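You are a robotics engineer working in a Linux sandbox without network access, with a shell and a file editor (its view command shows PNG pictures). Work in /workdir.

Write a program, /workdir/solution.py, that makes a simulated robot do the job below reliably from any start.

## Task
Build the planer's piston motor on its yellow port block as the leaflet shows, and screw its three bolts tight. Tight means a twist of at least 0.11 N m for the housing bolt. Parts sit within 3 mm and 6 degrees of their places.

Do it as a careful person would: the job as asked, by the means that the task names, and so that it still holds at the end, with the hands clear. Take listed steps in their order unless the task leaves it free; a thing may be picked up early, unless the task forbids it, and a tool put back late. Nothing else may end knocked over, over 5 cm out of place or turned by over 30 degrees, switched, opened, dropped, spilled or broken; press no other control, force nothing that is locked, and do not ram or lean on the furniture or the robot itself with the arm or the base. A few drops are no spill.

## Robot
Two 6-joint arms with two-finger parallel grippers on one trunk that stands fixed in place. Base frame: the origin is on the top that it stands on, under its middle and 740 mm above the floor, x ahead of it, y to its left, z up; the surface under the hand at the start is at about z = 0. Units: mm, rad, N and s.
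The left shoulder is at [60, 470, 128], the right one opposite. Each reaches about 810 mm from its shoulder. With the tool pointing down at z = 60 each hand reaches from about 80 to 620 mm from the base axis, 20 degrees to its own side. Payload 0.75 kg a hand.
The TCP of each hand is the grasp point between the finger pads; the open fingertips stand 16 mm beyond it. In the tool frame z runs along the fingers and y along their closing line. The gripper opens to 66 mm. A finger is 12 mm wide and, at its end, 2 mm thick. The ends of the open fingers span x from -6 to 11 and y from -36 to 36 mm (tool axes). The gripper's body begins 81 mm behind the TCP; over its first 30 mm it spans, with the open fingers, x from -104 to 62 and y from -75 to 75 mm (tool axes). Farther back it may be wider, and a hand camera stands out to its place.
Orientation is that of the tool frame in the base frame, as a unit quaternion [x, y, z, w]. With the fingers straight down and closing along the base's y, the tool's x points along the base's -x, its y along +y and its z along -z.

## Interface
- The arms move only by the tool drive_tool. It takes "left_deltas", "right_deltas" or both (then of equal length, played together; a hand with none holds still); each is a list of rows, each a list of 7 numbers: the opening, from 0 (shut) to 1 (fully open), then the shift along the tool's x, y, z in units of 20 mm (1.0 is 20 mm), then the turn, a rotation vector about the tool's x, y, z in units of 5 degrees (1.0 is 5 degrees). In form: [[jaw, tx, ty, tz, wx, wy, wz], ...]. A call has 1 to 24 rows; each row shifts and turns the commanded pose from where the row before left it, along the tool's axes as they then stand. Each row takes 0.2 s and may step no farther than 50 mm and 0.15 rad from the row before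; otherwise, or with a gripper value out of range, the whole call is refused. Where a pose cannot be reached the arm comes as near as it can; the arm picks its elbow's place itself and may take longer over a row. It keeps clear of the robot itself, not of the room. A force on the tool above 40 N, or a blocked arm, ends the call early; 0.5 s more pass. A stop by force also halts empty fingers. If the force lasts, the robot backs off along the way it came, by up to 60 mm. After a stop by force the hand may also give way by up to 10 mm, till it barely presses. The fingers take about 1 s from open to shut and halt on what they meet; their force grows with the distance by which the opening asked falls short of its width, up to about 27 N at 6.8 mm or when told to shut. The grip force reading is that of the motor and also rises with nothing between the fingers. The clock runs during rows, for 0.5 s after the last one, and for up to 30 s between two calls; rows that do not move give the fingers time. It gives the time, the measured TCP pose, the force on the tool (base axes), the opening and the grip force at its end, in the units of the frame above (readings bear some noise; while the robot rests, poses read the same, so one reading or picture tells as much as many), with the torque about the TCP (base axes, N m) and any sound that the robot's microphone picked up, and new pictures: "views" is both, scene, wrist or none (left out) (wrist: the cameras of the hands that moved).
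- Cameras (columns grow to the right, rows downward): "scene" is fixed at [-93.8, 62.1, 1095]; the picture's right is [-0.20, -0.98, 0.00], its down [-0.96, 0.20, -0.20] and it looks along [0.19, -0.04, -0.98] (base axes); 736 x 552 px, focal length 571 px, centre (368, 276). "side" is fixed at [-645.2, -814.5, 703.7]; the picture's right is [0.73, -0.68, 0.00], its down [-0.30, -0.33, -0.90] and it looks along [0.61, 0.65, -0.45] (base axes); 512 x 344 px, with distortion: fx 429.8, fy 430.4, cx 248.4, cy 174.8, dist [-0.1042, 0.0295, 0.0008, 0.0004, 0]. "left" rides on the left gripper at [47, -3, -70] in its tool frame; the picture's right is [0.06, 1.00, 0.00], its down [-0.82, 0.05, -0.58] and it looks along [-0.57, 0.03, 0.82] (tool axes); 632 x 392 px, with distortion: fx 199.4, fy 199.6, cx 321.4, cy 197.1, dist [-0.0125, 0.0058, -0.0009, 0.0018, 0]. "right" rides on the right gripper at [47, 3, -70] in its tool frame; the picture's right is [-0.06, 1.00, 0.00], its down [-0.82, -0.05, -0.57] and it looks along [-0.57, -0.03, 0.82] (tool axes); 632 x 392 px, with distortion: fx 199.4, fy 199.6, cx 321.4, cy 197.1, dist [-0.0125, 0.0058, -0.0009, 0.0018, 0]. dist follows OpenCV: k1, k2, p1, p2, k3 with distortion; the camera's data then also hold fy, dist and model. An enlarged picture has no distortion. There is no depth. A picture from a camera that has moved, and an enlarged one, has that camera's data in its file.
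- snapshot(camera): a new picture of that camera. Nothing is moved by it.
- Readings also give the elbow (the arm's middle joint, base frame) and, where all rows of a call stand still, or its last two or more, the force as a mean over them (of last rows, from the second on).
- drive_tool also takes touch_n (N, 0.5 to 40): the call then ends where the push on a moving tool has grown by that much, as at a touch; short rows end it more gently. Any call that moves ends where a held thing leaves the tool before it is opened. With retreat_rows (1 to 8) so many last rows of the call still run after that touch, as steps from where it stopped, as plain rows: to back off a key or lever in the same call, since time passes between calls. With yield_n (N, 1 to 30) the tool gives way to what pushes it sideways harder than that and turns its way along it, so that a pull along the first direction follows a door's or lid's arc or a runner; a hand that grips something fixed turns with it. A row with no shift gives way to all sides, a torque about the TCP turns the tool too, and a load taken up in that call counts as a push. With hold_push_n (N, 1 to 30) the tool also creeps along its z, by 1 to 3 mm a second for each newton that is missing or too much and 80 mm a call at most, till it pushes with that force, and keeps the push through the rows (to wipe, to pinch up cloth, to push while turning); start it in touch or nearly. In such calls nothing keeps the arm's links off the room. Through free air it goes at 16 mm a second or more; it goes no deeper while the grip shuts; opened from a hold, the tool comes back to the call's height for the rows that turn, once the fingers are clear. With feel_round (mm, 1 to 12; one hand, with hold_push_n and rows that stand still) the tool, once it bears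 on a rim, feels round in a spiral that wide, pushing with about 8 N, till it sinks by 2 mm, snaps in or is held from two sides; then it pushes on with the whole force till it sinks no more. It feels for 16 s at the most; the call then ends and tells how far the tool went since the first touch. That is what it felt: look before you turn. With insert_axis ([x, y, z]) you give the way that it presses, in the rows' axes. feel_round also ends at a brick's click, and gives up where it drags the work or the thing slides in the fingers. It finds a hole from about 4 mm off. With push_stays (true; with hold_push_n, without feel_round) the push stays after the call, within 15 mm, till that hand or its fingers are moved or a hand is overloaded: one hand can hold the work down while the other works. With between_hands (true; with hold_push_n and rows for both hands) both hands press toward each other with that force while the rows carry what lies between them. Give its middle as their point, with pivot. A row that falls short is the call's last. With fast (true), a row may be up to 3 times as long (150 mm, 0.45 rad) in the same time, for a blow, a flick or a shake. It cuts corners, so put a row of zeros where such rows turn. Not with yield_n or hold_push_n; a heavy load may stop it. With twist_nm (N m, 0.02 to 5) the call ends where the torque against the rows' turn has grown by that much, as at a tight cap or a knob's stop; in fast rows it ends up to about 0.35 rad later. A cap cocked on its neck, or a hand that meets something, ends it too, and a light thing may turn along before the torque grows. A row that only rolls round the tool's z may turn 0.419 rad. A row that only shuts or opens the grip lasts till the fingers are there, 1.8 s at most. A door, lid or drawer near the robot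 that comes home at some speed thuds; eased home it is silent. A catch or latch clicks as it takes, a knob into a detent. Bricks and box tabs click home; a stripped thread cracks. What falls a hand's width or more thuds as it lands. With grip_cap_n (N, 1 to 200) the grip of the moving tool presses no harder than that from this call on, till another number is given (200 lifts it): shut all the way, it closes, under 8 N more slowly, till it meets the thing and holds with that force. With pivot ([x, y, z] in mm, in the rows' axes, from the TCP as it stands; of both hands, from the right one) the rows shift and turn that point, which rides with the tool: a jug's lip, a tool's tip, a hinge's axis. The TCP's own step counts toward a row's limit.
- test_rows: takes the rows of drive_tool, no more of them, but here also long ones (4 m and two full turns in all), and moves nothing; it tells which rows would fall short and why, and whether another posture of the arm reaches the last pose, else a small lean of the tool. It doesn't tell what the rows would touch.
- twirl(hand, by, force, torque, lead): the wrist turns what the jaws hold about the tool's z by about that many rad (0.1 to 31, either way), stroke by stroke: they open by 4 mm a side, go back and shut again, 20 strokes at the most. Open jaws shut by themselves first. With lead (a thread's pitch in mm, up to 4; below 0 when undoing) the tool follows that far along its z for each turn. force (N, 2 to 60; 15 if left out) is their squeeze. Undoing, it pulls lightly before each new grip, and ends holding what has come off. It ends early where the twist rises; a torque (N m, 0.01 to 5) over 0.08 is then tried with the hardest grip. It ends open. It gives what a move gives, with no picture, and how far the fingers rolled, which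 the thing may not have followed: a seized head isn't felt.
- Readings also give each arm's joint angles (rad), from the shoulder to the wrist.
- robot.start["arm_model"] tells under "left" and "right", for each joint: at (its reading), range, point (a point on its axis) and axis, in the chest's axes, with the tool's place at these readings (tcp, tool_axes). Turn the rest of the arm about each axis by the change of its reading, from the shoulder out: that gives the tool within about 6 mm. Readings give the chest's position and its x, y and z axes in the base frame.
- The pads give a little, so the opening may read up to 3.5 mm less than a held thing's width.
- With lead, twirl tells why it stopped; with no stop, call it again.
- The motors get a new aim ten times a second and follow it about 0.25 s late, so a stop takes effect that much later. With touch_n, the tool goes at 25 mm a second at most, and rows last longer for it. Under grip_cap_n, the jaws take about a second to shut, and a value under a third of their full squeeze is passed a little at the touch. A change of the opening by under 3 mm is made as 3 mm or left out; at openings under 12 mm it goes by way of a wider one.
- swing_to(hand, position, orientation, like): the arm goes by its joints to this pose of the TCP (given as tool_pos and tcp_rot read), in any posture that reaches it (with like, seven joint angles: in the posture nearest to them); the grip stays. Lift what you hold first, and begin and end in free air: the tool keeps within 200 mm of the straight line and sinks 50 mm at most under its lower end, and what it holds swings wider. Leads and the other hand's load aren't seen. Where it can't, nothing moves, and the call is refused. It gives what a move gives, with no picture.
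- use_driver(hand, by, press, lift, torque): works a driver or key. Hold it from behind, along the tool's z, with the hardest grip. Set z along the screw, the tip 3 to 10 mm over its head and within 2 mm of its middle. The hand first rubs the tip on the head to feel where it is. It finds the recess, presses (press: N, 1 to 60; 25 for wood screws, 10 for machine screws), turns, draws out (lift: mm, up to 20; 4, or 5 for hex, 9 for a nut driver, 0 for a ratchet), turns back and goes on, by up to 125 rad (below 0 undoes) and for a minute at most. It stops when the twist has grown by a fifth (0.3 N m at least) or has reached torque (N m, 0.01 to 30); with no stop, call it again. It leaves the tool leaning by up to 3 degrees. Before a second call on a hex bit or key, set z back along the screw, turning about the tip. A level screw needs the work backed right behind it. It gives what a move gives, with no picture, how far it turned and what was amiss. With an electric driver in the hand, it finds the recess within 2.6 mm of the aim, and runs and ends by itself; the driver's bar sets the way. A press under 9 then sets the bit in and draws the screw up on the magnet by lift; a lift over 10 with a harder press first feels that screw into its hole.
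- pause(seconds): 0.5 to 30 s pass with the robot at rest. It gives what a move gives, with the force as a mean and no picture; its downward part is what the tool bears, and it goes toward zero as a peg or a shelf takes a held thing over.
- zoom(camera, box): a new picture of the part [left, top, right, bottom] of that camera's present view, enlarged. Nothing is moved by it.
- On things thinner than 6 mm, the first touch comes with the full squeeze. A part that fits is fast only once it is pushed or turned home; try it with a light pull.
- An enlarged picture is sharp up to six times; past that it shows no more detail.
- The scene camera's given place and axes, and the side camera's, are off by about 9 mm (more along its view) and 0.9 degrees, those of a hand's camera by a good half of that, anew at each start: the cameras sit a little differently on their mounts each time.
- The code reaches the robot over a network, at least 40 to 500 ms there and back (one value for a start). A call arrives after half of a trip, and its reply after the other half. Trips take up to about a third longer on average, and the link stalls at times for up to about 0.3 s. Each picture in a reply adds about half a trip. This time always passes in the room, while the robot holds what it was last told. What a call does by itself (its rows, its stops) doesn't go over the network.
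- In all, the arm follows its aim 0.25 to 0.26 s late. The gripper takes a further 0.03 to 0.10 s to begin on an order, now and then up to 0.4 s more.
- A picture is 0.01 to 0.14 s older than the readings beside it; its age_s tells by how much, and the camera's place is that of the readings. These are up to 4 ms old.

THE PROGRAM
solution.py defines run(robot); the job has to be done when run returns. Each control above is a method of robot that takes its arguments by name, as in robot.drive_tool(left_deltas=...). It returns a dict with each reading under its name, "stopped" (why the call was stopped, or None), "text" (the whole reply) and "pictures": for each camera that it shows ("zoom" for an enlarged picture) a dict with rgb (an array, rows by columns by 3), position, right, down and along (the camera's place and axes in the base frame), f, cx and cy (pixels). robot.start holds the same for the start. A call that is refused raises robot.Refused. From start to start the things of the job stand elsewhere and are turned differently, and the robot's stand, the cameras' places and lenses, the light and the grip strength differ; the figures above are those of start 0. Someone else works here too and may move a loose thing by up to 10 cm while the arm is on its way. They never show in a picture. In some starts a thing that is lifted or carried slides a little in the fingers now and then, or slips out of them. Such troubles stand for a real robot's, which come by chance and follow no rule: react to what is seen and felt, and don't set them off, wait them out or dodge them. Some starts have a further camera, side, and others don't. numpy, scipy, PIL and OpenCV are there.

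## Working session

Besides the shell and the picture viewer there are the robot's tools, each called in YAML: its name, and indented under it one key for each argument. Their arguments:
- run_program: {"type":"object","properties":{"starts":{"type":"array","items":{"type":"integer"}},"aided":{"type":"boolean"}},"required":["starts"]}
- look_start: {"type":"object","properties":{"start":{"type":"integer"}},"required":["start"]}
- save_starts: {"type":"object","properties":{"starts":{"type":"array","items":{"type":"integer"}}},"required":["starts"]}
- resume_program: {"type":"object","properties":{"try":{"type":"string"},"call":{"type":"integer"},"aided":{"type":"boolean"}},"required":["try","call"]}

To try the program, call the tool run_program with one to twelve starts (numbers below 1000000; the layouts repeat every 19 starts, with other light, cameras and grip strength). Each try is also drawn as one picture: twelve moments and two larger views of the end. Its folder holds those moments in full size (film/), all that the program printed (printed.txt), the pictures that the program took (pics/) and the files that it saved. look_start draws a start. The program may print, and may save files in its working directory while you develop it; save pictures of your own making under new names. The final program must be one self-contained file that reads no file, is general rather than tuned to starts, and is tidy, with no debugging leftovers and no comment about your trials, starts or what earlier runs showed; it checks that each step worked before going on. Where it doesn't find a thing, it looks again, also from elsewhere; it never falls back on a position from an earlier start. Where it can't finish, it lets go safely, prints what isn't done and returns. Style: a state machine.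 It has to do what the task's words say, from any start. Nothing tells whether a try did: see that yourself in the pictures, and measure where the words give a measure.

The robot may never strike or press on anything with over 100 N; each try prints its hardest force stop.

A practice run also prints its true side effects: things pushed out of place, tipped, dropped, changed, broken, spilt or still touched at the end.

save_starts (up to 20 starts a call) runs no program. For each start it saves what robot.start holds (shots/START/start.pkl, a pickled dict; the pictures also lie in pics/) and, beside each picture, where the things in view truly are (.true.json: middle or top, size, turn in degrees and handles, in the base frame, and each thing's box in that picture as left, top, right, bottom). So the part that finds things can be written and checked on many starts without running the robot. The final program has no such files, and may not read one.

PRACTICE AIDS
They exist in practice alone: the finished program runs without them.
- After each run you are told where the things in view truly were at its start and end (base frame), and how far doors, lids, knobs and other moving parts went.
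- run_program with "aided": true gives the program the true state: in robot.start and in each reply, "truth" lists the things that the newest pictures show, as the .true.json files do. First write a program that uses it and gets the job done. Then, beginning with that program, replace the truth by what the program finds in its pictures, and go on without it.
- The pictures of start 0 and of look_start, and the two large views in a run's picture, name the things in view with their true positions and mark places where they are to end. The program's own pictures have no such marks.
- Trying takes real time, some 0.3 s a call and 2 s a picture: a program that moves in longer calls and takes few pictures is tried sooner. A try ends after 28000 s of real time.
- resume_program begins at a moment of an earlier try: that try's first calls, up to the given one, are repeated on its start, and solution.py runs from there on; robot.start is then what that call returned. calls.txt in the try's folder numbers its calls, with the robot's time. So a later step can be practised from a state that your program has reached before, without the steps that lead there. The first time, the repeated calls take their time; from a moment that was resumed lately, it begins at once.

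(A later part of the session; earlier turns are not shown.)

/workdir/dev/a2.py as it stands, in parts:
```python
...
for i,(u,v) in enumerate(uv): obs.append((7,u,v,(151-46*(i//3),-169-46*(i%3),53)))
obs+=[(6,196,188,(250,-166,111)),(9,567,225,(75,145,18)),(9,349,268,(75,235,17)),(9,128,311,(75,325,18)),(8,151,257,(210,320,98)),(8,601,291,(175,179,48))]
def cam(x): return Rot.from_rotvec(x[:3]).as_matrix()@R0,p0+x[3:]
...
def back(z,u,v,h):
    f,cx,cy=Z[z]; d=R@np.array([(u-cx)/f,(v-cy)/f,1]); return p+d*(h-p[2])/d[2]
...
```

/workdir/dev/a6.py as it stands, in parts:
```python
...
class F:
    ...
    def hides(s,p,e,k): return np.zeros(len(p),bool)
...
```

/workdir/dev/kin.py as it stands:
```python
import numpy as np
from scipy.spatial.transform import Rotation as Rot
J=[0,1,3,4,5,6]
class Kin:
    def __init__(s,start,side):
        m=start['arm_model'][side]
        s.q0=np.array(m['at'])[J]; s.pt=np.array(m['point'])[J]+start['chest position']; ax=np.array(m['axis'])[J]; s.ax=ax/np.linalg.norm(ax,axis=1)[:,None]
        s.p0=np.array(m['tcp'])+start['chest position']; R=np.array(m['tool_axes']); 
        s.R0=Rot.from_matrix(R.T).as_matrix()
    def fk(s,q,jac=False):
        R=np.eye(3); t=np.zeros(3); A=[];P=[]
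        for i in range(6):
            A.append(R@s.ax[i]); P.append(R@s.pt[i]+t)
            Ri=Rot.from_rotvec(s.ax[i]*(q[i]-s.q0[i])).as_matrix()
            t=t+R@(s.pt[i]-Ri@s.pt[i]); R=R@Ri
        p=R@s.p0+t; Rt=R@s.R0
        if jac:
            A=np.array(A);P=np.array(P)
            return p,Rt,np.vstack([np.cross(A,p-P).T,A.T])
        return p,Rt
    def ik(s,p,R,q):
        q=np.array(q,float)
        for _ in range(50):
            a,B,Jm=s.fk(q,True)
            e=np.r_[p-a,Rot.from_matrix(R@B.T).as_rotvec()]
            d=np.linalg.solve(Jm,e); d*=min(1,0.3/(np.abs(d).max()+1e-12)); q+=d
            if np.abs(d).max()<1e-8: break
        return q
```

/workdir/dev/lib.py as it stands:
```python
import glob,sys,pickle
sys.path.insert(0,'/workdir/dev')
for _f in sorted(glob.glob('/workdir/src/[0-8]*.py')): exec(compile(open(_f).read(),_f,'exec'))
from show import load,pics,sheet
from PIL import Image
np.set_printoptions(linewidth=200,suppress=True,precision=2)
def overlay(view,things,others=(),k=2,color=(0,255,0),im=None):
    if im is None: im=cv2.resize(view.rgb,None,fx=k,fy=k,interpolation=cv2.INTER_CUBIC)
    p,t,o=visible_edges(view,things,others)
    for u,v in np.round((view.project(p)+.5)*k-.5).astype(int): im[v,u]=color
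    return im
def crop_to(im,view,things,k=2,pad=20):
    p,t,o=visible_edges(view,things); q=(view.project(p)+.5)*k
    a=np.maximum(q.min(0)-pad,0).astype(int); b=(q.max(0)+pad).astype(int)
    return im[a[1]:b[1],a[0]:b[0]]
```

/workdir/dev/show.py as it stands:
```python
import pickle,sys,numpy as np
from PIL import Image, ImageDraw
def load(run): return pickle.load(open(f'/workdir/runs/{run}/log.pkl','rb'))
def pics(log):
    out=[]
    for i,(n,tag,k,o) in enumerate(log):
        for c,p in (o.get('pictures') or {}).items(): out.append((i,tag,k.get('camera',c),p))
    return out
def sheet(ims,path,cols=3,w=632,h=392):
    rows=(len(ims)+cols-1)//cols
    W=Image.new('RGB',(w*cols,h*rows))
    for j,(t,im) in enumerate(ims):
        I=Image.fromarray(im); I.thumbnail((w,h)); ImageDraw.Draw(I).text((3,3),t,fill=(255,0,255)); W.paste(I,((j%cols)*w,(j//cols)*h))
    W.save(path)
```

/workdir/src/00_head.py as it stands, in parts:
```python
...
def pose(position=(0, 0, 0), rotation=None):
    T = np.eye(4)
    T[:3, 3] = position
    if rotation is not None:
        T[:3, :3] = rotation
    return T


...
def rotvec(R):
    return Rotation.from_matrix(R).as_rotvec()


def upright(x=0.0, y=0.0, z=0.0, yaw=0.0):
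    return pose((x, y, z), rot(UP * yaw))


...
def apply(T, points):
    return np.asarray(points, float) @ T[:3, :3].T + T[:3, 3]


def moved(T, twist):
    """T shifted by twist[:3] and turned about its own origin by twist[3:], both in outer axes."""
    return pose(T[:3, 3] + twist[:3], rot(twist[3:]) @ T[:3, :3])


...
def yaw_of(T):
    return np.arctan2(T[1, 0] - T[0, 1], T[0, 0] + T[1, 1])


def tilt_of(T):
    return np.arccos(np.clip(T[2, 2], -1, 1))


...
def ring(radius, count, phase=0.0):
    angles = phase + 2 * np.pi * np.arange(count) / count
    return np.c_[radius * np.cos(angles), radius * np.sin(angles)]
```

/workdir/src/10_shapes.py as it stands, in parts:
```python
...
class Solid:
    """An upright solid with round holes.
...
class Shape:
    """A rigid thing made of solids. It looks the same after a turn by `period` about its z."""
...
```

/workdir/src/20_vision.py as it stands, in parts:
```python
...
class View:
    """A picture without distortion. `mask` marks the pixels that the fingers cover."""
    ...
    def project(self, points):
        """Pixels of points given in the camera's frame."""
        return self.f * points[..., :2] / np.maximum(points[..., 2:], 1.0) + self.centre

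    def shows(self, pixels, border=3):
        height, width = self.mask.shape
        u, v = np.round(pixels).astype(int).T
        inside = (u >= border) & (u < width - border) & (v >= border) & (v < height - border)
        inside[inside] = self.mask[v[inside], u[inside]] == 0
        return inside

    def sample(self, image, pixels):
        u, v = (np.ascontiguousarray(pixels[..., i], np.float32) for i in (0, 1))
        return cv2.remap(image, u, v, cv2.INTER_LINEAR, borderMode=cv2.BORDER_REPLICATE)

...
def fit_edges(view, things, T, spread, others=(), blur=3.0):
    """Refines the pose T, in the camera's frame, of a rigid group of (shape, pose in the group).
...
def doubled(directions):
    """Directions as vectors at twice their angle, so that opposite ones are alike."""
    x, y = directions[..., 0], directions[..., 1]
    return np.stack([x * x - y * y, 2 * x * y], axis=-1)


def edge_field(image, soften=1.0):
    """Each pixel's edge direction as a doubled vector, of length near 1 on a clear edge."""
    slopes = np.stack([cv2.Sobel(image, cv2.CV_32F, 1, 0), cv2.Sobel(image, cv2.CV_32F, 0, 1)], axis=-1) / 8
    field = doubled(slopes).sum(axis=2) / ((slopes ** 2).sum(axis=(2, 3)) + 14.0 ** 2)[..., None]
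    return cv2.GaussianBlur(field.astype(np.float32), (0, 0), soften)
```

View /tmp/a.png

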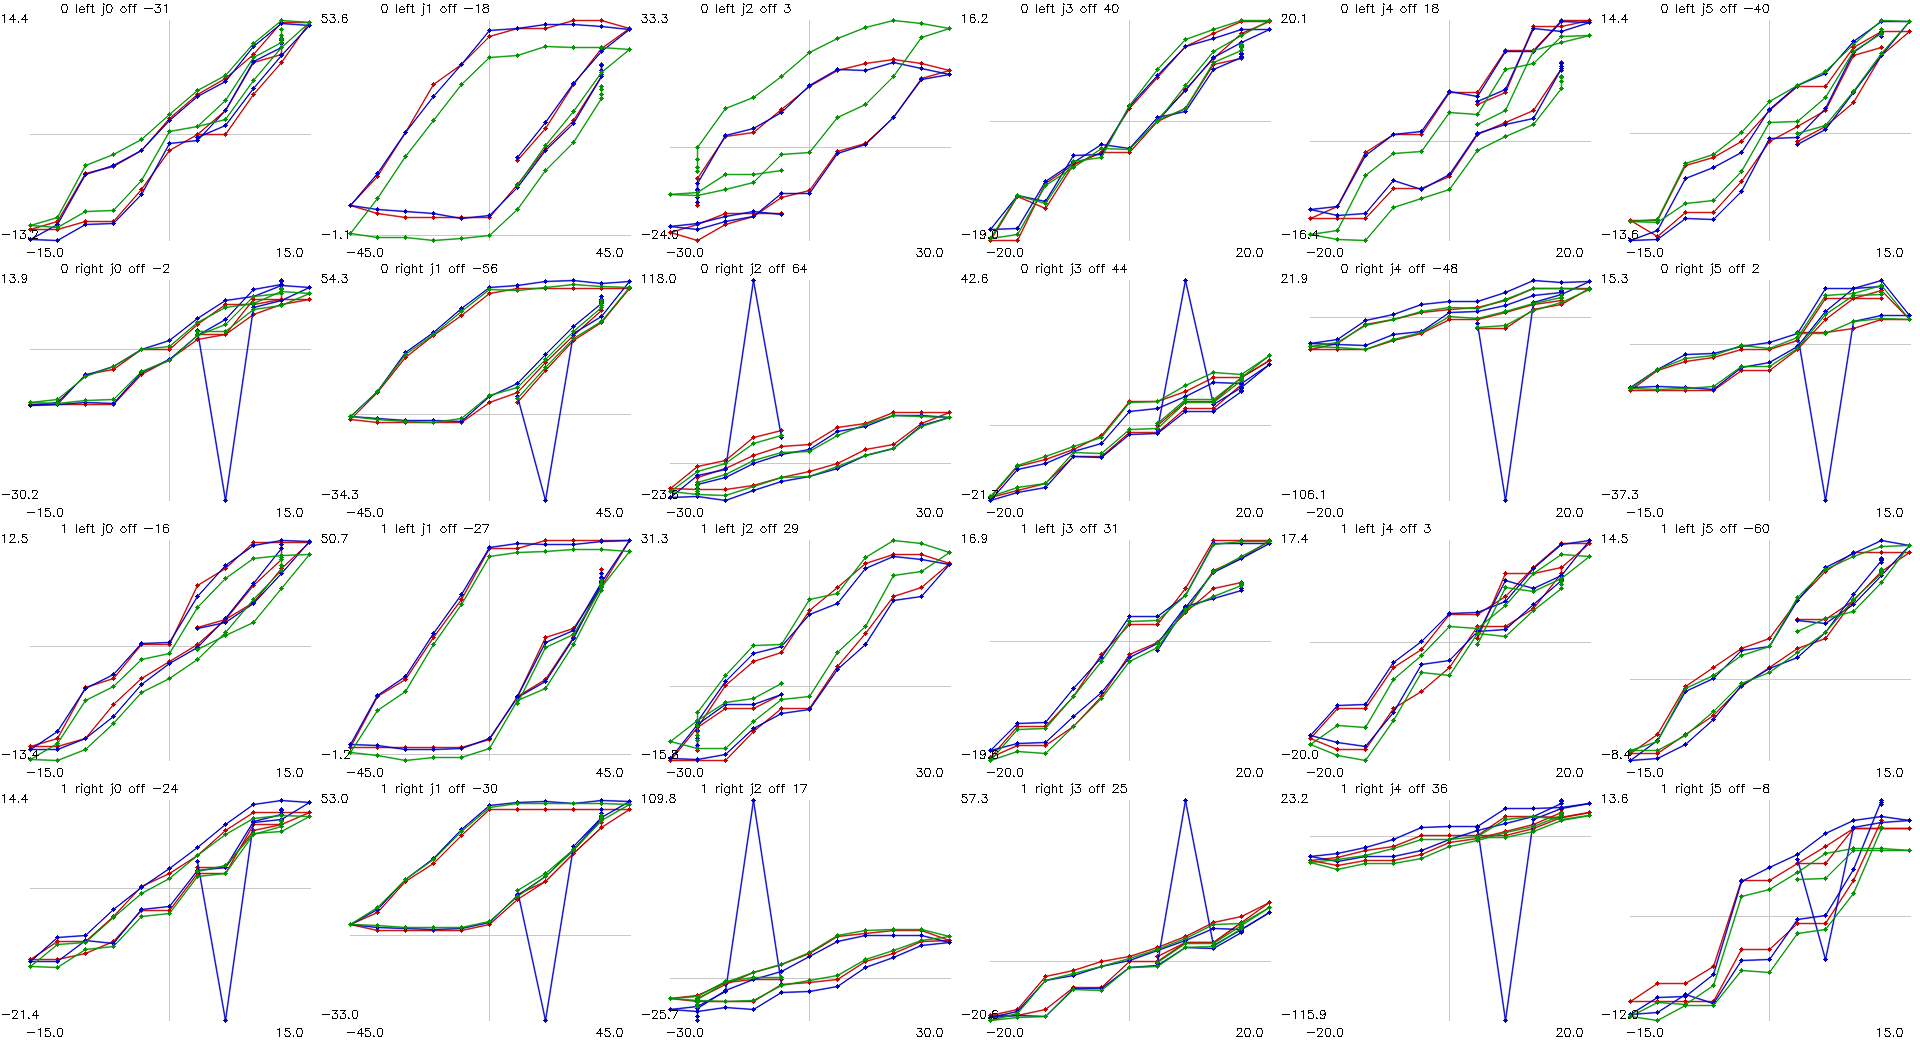

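```bash
cd /workdir/dev; cat > a8.py <<'EOF'
from lib import *
from kin import Kin,J
def tool(o,h): return pose(o[h+'_tool_pos'],Rotation.from_quat(o[h+'_tcp_rot']).as_matrix())
tri=pickle.load(open('tri.pkl','rb'))
for run in ('003_start0','004_start0','004_start1','004_start2'):
  log=load(run); st=log[0][3]
  for side in ('left','right'):
    K=Kin(st,side); Xs=[]; A=[];B=[];C=[]
    for n,tag,k,o in log[1:]:
        if side+'_tool_pos' in o: last=o
        if n=='zoom' and k['camera']==side:
            v=View(o['pictures']['zoom']); X=inv(tool(last,side))@v.given; Xs.append(np.r_[X[:3,3],1000*rotvec(X[:3,:3])])
            q=np.array(last[side+'_joint angles'])[J]; A.append(K.fk(q)[0]); B.append(last[side+'_tool_pos']); C.append(apply(v.given,apply(inv(pickle.load(open('xn.pkl','rb'))[side]),[0,0,0])))
    X0=inv(pose(K.p0,K.R0))@View(st['pictures'][side]).given
    Xs=np.array(Xs); print(run,side,np.median(Xs,0),Xs.std(0),'start',X0[:3,3],1000*rotvec(X0[:3,:3]))
    if (run,side) in tri:
        W=tri[run,side][2:,24:27]; print('    vs vision: fk',(np.array(A)[2:]-W).std(0),'pos',(np.array(B)[2:]-W).std(0),'pic',(np.array(C)[2:]-W).std(0))
print([k for k in log[5][3]], log[5][3]['text'][-200:])
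EOF
python3 a8.py
```

```text
003_start0 left [  48.28   -3.66  -69.04 -488.78 -460.78 1458.92] [0.27 0.49 0.16 0.89 0.95 0.74] start [ 48.07  -1.94 -69.24] [-490.83 -459.81 1459.69]
003_start0 right [  46.49    2.86  -69.37 -471.29 -497.45 1574.8 ] [0.18 0.18 0.18 1.06 0.68 1.02] start [ 47.26   3.73 -69.48] [-469.97 -496.07 1574.52]
004_start0 left [  48.27   -3.39  -69.22 -489.13 -460.61 1459.01] [0.22 0.11 0.28 0.83 0.94 0.64] start [ 48.07  -1.94 -69.24] [-490.83 -459.81 1459.69]
    vs vision: fk [0.26 0.26 0.42] pos [0.15 0.15 0.27] pic [0.1  0.16 0.13]
004_start0 right [  46.46    2.87  -69.66 -471.09 -497.58 1574.24] [0.14 0.16 0.13 0.84 0.81 0.79] start [ 47.26   3.73 -69.48] [-469.97 -496.07 1574.52]
    vs vision: fk [0.39 0.39 0.37] pos [0.15 0.32 0.18] pic [0.16 0.32 0.24]
004_start1 left [  47.22   -1.94  -69.36 -491.47 -461.02 1458.07] [0.18 0.14 0.24 0.88 0.85 0.82] start [ 46.47  -2.76 -69.39] [-490.3  -462.08 1457.48]
    vs vision: fk [0.28 0.25 0.4 ] pos [0.12 0.19 0.23] pic [0.14 0.13 0.19]
004_start1 right [  46.72    2.19  -68.48 -468.3  -498.02 1571.99] [0.17 0.13 0.14 0.92 1.09 0.91] start [ 45.66   2.27 -68.43] [-469.26 -498.16 1572.38]
    vs vision: fk [0.29 0.31 0.29] pos [0.2  0.29 0.23] pic [0.17 0.23 0.26]
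004_start2 left [  46.92   -3.78  -69.32 -489.58 -460.13 1458.02] [0.15 0.14 0.15 0.81 0.9  0.77] start [ 48.06  -3.55 -69.27] [-490.63 -460.28 1458.2 ]
    vs vision: fk [0.31 0.26 0.23] pos [0.17 0.14 0.12] pic [0.15 0.13 0.1 ]
004_start2 right [  47.38    3.48  -69.62 -470.33 -497.36 1573.36] [0.17 0.18 0.14 0.9  0.81 0.86] start [ 47.84   2.9  -69.57] [-469.63 -496.52 1573.35]
    vs vision: fk [0.31 0.19 0.34] pos [0.12 0.16 0.28] pic [0.1  0.17 0.27]
['stopped', 'text', '1.48 times; it has an f, cx and cy of its own', 'pictures', 'wall'] 1.48 times; it has an f, cx and cy of its own
```

```bash
cd /workdir/src; cat > 15_parts.py <<'EOF'
AXIS = (0, 0)
LUGS = ring(47, 3)
BORES = ring(21.5, 9)
FLANGE = [(x, y, 10) for x, y in LUGS] + [(0, 0, 39)]
WASHERS = [(x, y) for x in (-63, 63) for y in (-73, 73)]
PINS = [(-24, 0), (24, 0)]
BLOCK = Shape("port block", [
    Solid([(0, 0), (0, 8)], discs=[(x, y, 8) for x in (-67, 67) for y in (-77, 77)], spacing=2),
    *[Solid([(6.7, 8, False), (6.7, 9)], discs=[(x, y, 0)]) for x, y in WASHERS],
    Solid([(0, 8), (0, 42)], [(LUGS, [(4.2, 20, False), (4.2, 39.5), (6.5, 42)])], FLANGE),
    Solid([(32.5, 42, False), (32.5, 44), (31.5, 45)]),
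    Solid([(10, 45), (10, 53), (8, 55)], [(AXIS, [(5, 45), (5, 53.5), (6.5, 55)])]),
    *[Solid([(2, 45), (2, 49, False)], discs=[(x, y, 0)], spacing=0.7) for x, y in PINS],
])
VALVE = Shape("valve plate", [Solid([(29.5, 0), (29.5, 5)], [
    (AXIS, [(10.5, 0), (10.5, 3.8), (11.7, 5)]), (PINS, [(2.8, 0), (2.8, 3.8), (4, 5)])])], np.pi)
BARREL = Shape("cylinder barrel", [
    Solid([(30, 0), (30, 40)], [(BORES, [(6.4, 5, False), (6.4, 39.2), (7.2, 40)])]),
    Solid([(10, 40), (10, 47), (9, 48)], [(AXIS, [(7.5, 40, False), (7.5, 47), (8.3, 48)])])], 40 * DEG)
GUIDE = Shape("ball guide", [Solid([(14.5, 0), (14.5, 7), (12, 7), (12, 13), (11.2, 14)],
                                   [(AXIS, [(10.5, 0), (10.5, 14)])], spacing=0.6)])
RETAINER = Shape("piston retainer", [Solid([(30, 0), (30, 4)], [
    (AXIS, [(12.5, 0), (12.5, 4)]), (BORES, [(6.6, 0), (6.6, 4)])])], 40 * DEG)
PISTON = Shape("piston", [Solid([(6, 0), (6, 37), (4, 38, False), (4, 42, False), (7, 42), (7, 49)], spacing=0.5)])
SHAFT = Shape("drive shaft", [Solid([(7.5, 0), (7.5, 55), (9.5, 55), (9.5, 65), (8, 66), (8, 105.5), (6.5, 107)], spacing=0.6)])
THRUST = Shape("thrust plate", [Solid([(29.5, 0), (29.5, 5)], [(AXIS, [(10, 0), (10, 3.8), (11.2, 5)])])])
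HOUSING = Shape("motor housing", [
    Solid([(38, 0), (38, 74, False)]),
    *[Solid([(9, 0), (9, 74, False)], discs=[(x, y, 0)]) for x, y in LUGS],
    Solid([(0, 74), (0, 82)], [(LUGS, [(4.5, 74, False), (4.5, 80.5), (6, 82)])], FLANGE),
    Solid([(15, 82), (15, 98)], [(AXIS, [(8.8, 82, False), (8.8, 98)])])], 120 * DEG)
BOLT = Shape("housing bolt", [
    Solid([(4, 0), (4, 92, False), (8.5, 92), (8.5, 93.5)], spacing=0.6),
    Solid([(0, 93.5), (0, 101)], discs=[(x, y, 0) for x, y in ring(7.5, 6)], spacing=0.6)], 60 * DEG)


EOF
cat >> 20_vision.py <<'EOF'
def plan_search(view, camera, shape, floor, area, cell, yaws, count=1, apart=12.0):
    """The `count` places where an upright shape standing at height `floor` matches the picture best.

    `area` is (x0, y0, x1, y1). Gives (score, pose) pairs, best first.
    """
    eye = camera[:3, 3]
    middle = np.array([area[0] + area[2], area[1] + area[3], 2 * floor]) / 2
    margin = int(shape.radius / cell) + 2
    xs, ys = (area[i] + cell * np.arange(-margin, int((area[i + 2] - area[i]) / cell) + margin + 1) for i in (0, 1))
    grid = np.stack(np.meshgrid(xs, ys), axis=-1)
    shown = shape.points[~shape.hides(shape.points, eye - middle, 0.12), 2]
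    levels = [z for z in np.unique(shown) if (shown == z).sum() > 0.6 * (shape.points[:, 2] == z).sum()]
    pixel = np.linalg.norm(eye - middle) / view.f
    image = cv2.GaussianBlur(view.image, (0, 0), max(0.3, 0.4 * cell / pixel))
    fields = {}
    for z in levels:
        pixels = view.project(apply(inv(camera), np.dstack([grid, np.full(grid.shape[:2], floor + z)])))
        seen = view.shows(pixels.reshape(-1, 2)).reshape(grid.shape[:2])
        fields[z] = edge_field(view.sample(image, pixels)) * seen[..., None]
    best, best_yaw = np.full((len(ys) - 2 * margin, len(xs) - 2 * margin), -1.0), 0.0
    for yaw in yaws:
        R = rot(UP * yaw)
        keep = np.isin(shape.points[:, 2], levels) & ~shape.hides(shape.points, (eye - middle) @ R, 0.12)
        points, tangents = shape.points[keep] @ R.T, shape.tangents[keep] @ R.T
        score = 0
        for z in levels:
            on = shape.points[keep, 2] == z
            template = np.zeros((2 * margin + 1, 2 * margin + 1, 2), np.float32)
            u, v = np.round(points[on, :2] / cell).astype(int).T + margin
            np.add.at(template, (v, u), -doubled(tangents[on]) / len(points))
            score = score + cv2.matchTemplate(fields[z], template, cv2.TM_CCORR)
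        best_yaw = np.where(score > best, yaw, best_yaw)
        best = np.maximum(best, score)
    places = []
    for _ in range(count):
        v, u = np.unravel_index(best.argmax(), best.shape)
        places.append((best[v, u], upright(xs[u + margin], ys[v + margin], floor, best_yaw[v, u])))
        cv2.circle(best, (int(u), int(v)), int(apart / cell), -1.0, -1)
    return places


EOF
cd ../dev; cat > a9.py <<'EOF'
from lib import *
log=load('003_start0'); P={i:p for i,t,c,p in pics(log)}
ims=[]
for i,sh,c in [(49,VALVE,(75,145,13)),(53,RETAINER,(75,235,13)),(57,THRUST,(75,325,13)),(62,BARREL,(175,179,0)),(67,GUIDE,(295,129,0)),(72,HOUSING,(205,320,0)),(79,PISTON,(105,-215,4)),(84,SHAFT,(250,-166,4)),(89,BOLT,(250,-258,4))]:
    v=View(P[i]); cam=moved(v.given,np.r_[0,0,7,0,0,0])
    yaws=np.arange(0,sh.period,4*DEG) if sh.period else [0]
    s,T=plan_search(v,cam,sh,c[2],(c[0]-22,c[1]-22,c[0]+22,c[1]+22),1.0,yaws)[0]
    F=fit_edges(v,[(sh,np.eye(4))],inv(cam)@T,[8,8,8,.05,.05,.1],blur=8); W=cam@F.T
    print(sh.name,round(s,2),round(F.support,2),W[:3,3],yaw_of(W)/DEG,tilt_of(W)/DEG)
    th=[(sh,F.T)]; k=2 if sh.radius>20 else 2.7
    ims.append(('',crop_to(overlay(v,th,k=k),v,th,k)))
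sheet(ims,'/tmp/a.png',3,600,600)
EOF
python3 a9.py
```

```text
valve plate 0.58 0.57 [ 70.94 140.2    9.18] 19.414619141366536 1.7841364968080842
piston retainer 0.64 0.56 [ 72.01 230.15  10.46] -0.5647411129862814 1.809627788402995
thrust plate 0.51 0.62 [ 73.31 320.42   9.75] 0.01893681445014063 1.5376711827617644
cylinder barrel 0.65 0.61 [173.67 176.75  -2.92] 3.4912222938258437 2.0478330025710916
ball guide 0.69 0.5 [292.24 127.29  -4.74] 0.15693764973356022 1.829772719822311
motor housing 0.45 0.47 [202.51 324.94  -2.68] 9.77851849840512 3.2115494814369616
piston 0.6 0.53 [ 121.68 -215.61    0.31] 0.20108793957824658 2.8049938805219745
drive shaft 0.41 0.37 [ 263.17 -168.7     2.59] 0.05836209495085476 2.1165767954543036
housing bolt 0.55 0.66 [ 262.57 -258.41    1.55] 31.1358886596839 2.3240938804420495
```

View /tmp/a.png

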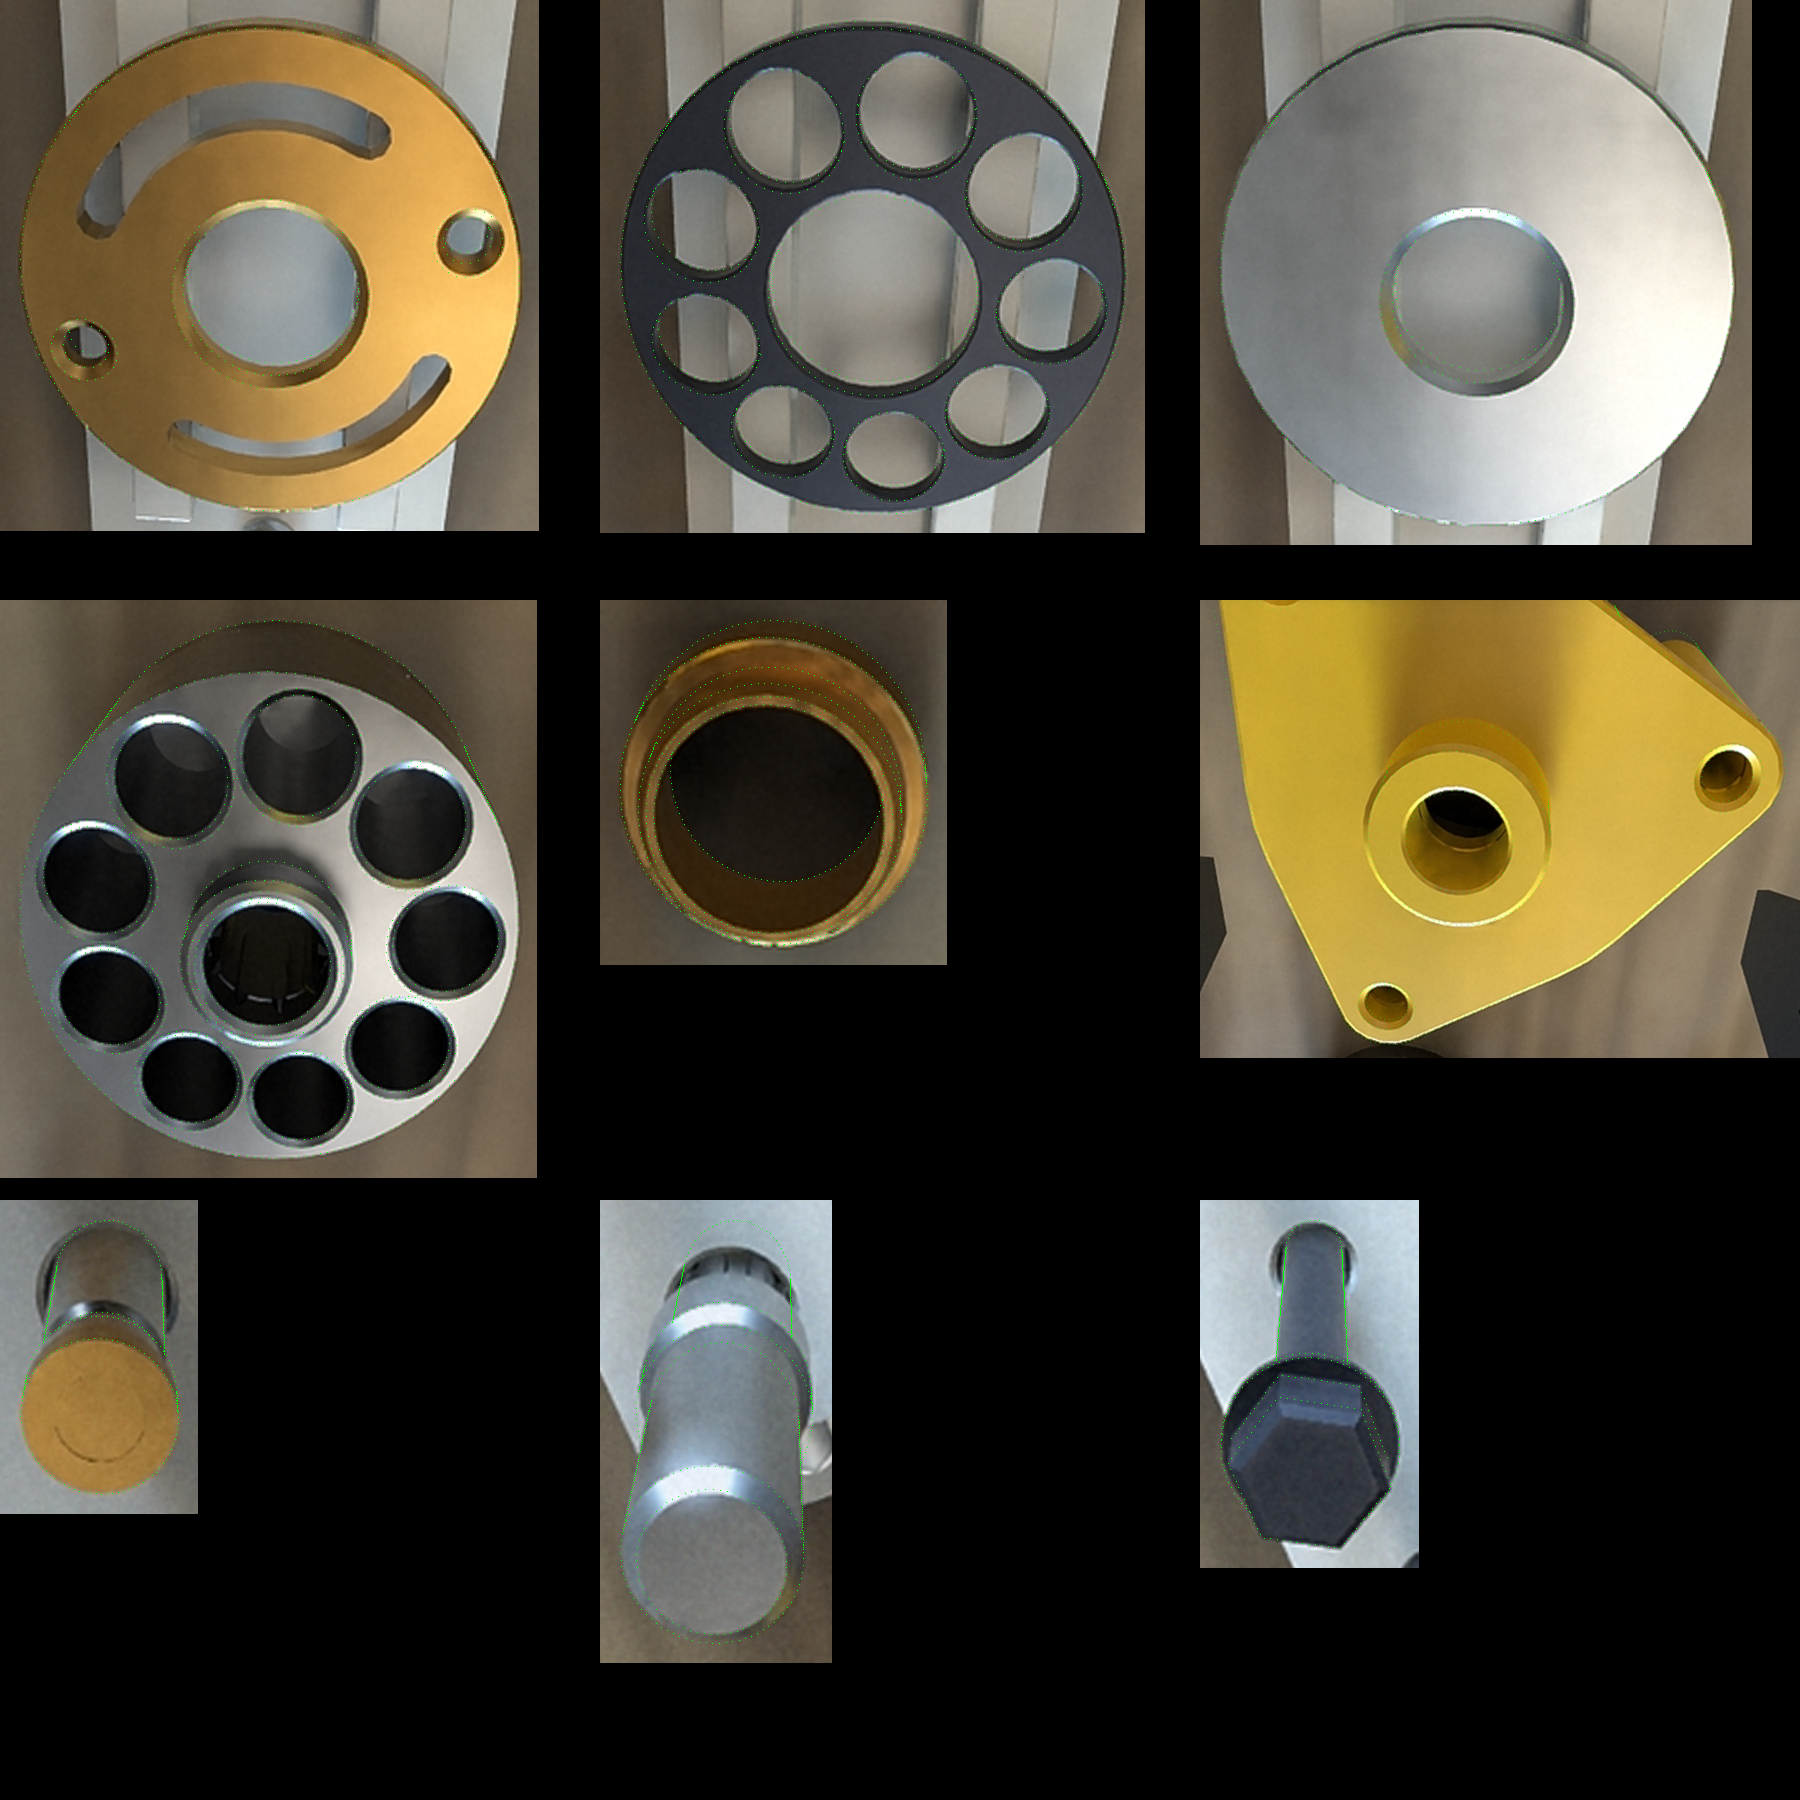

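```bash
cd /workdir/dev; sed -i 's/,(8,151,257,(210,320,98))//' a2.py; sed -i '/^for n,z,pts/,$d' a2.py; cat >> a2.py <<'EOF'
np.set_printoptions(precision=1)
for n,z,pts,hs in [('trayholes',7,[(208,184),(376,290),(546,398)],[16,18,20]),
 ('tray top edge',7,[(330,108),(196,330),(420,476),(567,255)],[18]),('flange',7,[(120,345),(620,255),(120,161),(200,523),(545,79)],[3]),('screws',7,[(153,341),(580,257)],[5]),
 ('standholes',6,[(157,285),(300,254),(442,229),(585,202)],[28,30,32]),('stand top',6,[(400,183),(400,294),(108,290),(633,195)],[30]),('flange',6,[(36,335),(668,215),(60,275),(80,384)],[3]),('screws',6,[(65,327),(646,215)],[5]),
 ('bolts',6,[(342,171),(492,143),(645,114)],[100,103,106]),('washers',5,[(116,166),(501,93),(572,415),(179,491)],[10]),
 ('rail',9,[(400,196),(400,330),(700,208),(648,175),(648,188),(658,238),(658,252),(43,290)],[3,13])]:
    for h in hs: print(n,h,[tuple(back(z,u,v,h)[:2].round(1).tolist()) for u,v in pts])
EOF
python3 a2.py
```

```text
[-0.5  0.4  0.3] [ -7.5   5.  -16.1] [ 0.4 -0.8  0.6 -1.5  0.4 -0.  -0.   0.1  0.3 -0.   0.1 -0.1  0.1  0.3 -0.4  0.6 -0.6  0.1 -0.8  1.6  0.4  0.3  0.2  0.3  0.2 -0.  -0.7 -1.  -0.9  0.6 -2.  -0.7  0.6  0.4]
trayholes 16 [(151.6, -169.6), (105.6, -215.9), (59.4, -262.2)]
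trayholes 18 [(151.1, -169.2), (105.2, -215.4), (59.1, -261.6)]
trayholes 20 [(150.6, -168.7), (104.8, -214.9), (58.8, -261.0)]
tray top edge 18 [(168.7, -214.9), (103.5, -154.1), (41.9, -214.9), (104.5, -280.2)]
flange 3 [(106.3, -131.3), (104.0, -302.5), (168.2, -145.2), (42.7, -144.0), (168.4, -292.8)]
screws 5 [(105.1, -142.0), (105.6, -288.5)]
standholes 28 [(251.3, -167.0), (252.7, -213.8), (252.2, -260.0), (252.2, -306.9)]
standholes 30 [(250.6, -166.5), (252.0, -213.3), (251.5, -259.4), (251.6, -306.2)]
standholes 32 [(250.0, -166.1), (251.3, -212.7), (250.8, -258.8), (250.9, -305.5)]
stand top 30 [(269.1, -249.9), (233.0, -241.3), (252.0, -151.0), (250.9, -321.8)]
flange 3 [(250.6, -130.4), (251.1, -341.3), (269.1, -142.4), (231.7, -140.8)]
screws 5 [(250.8, -139.8), (251.8, -333.5)]
bolts 100 [(251.3, -212.7), (251.3, -258.6), (251.5, -305.6)]
bolts 103 [(250.2, -211.9), (250.3, -257.6), (250.4, -304.5)]
bolts 106 [(249.2, -211.0), (249.2, -256.6), (249.3, -303.4)]
washers 10 [(273.5, 73.5), (273.9, -73.1), (147.2, -73.2), (147.0, 73.4)]
rail 3 [(103.0, 211.8), (48.2, 220.9), (74.0, 91.1), (91.8, 109.7), (86.4, 110.7), (65.0, 110.4), (59.3, 111.4), (92.8, 361.6)]
rail 13 [(101.1, 210.5), (46.8, 219.4), (72.4, 90.9), (90.0, 109.3), (84.7, 110.3), (63.5, 110.0), (57.8, 111.0), (91.0, 358.9)]
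```

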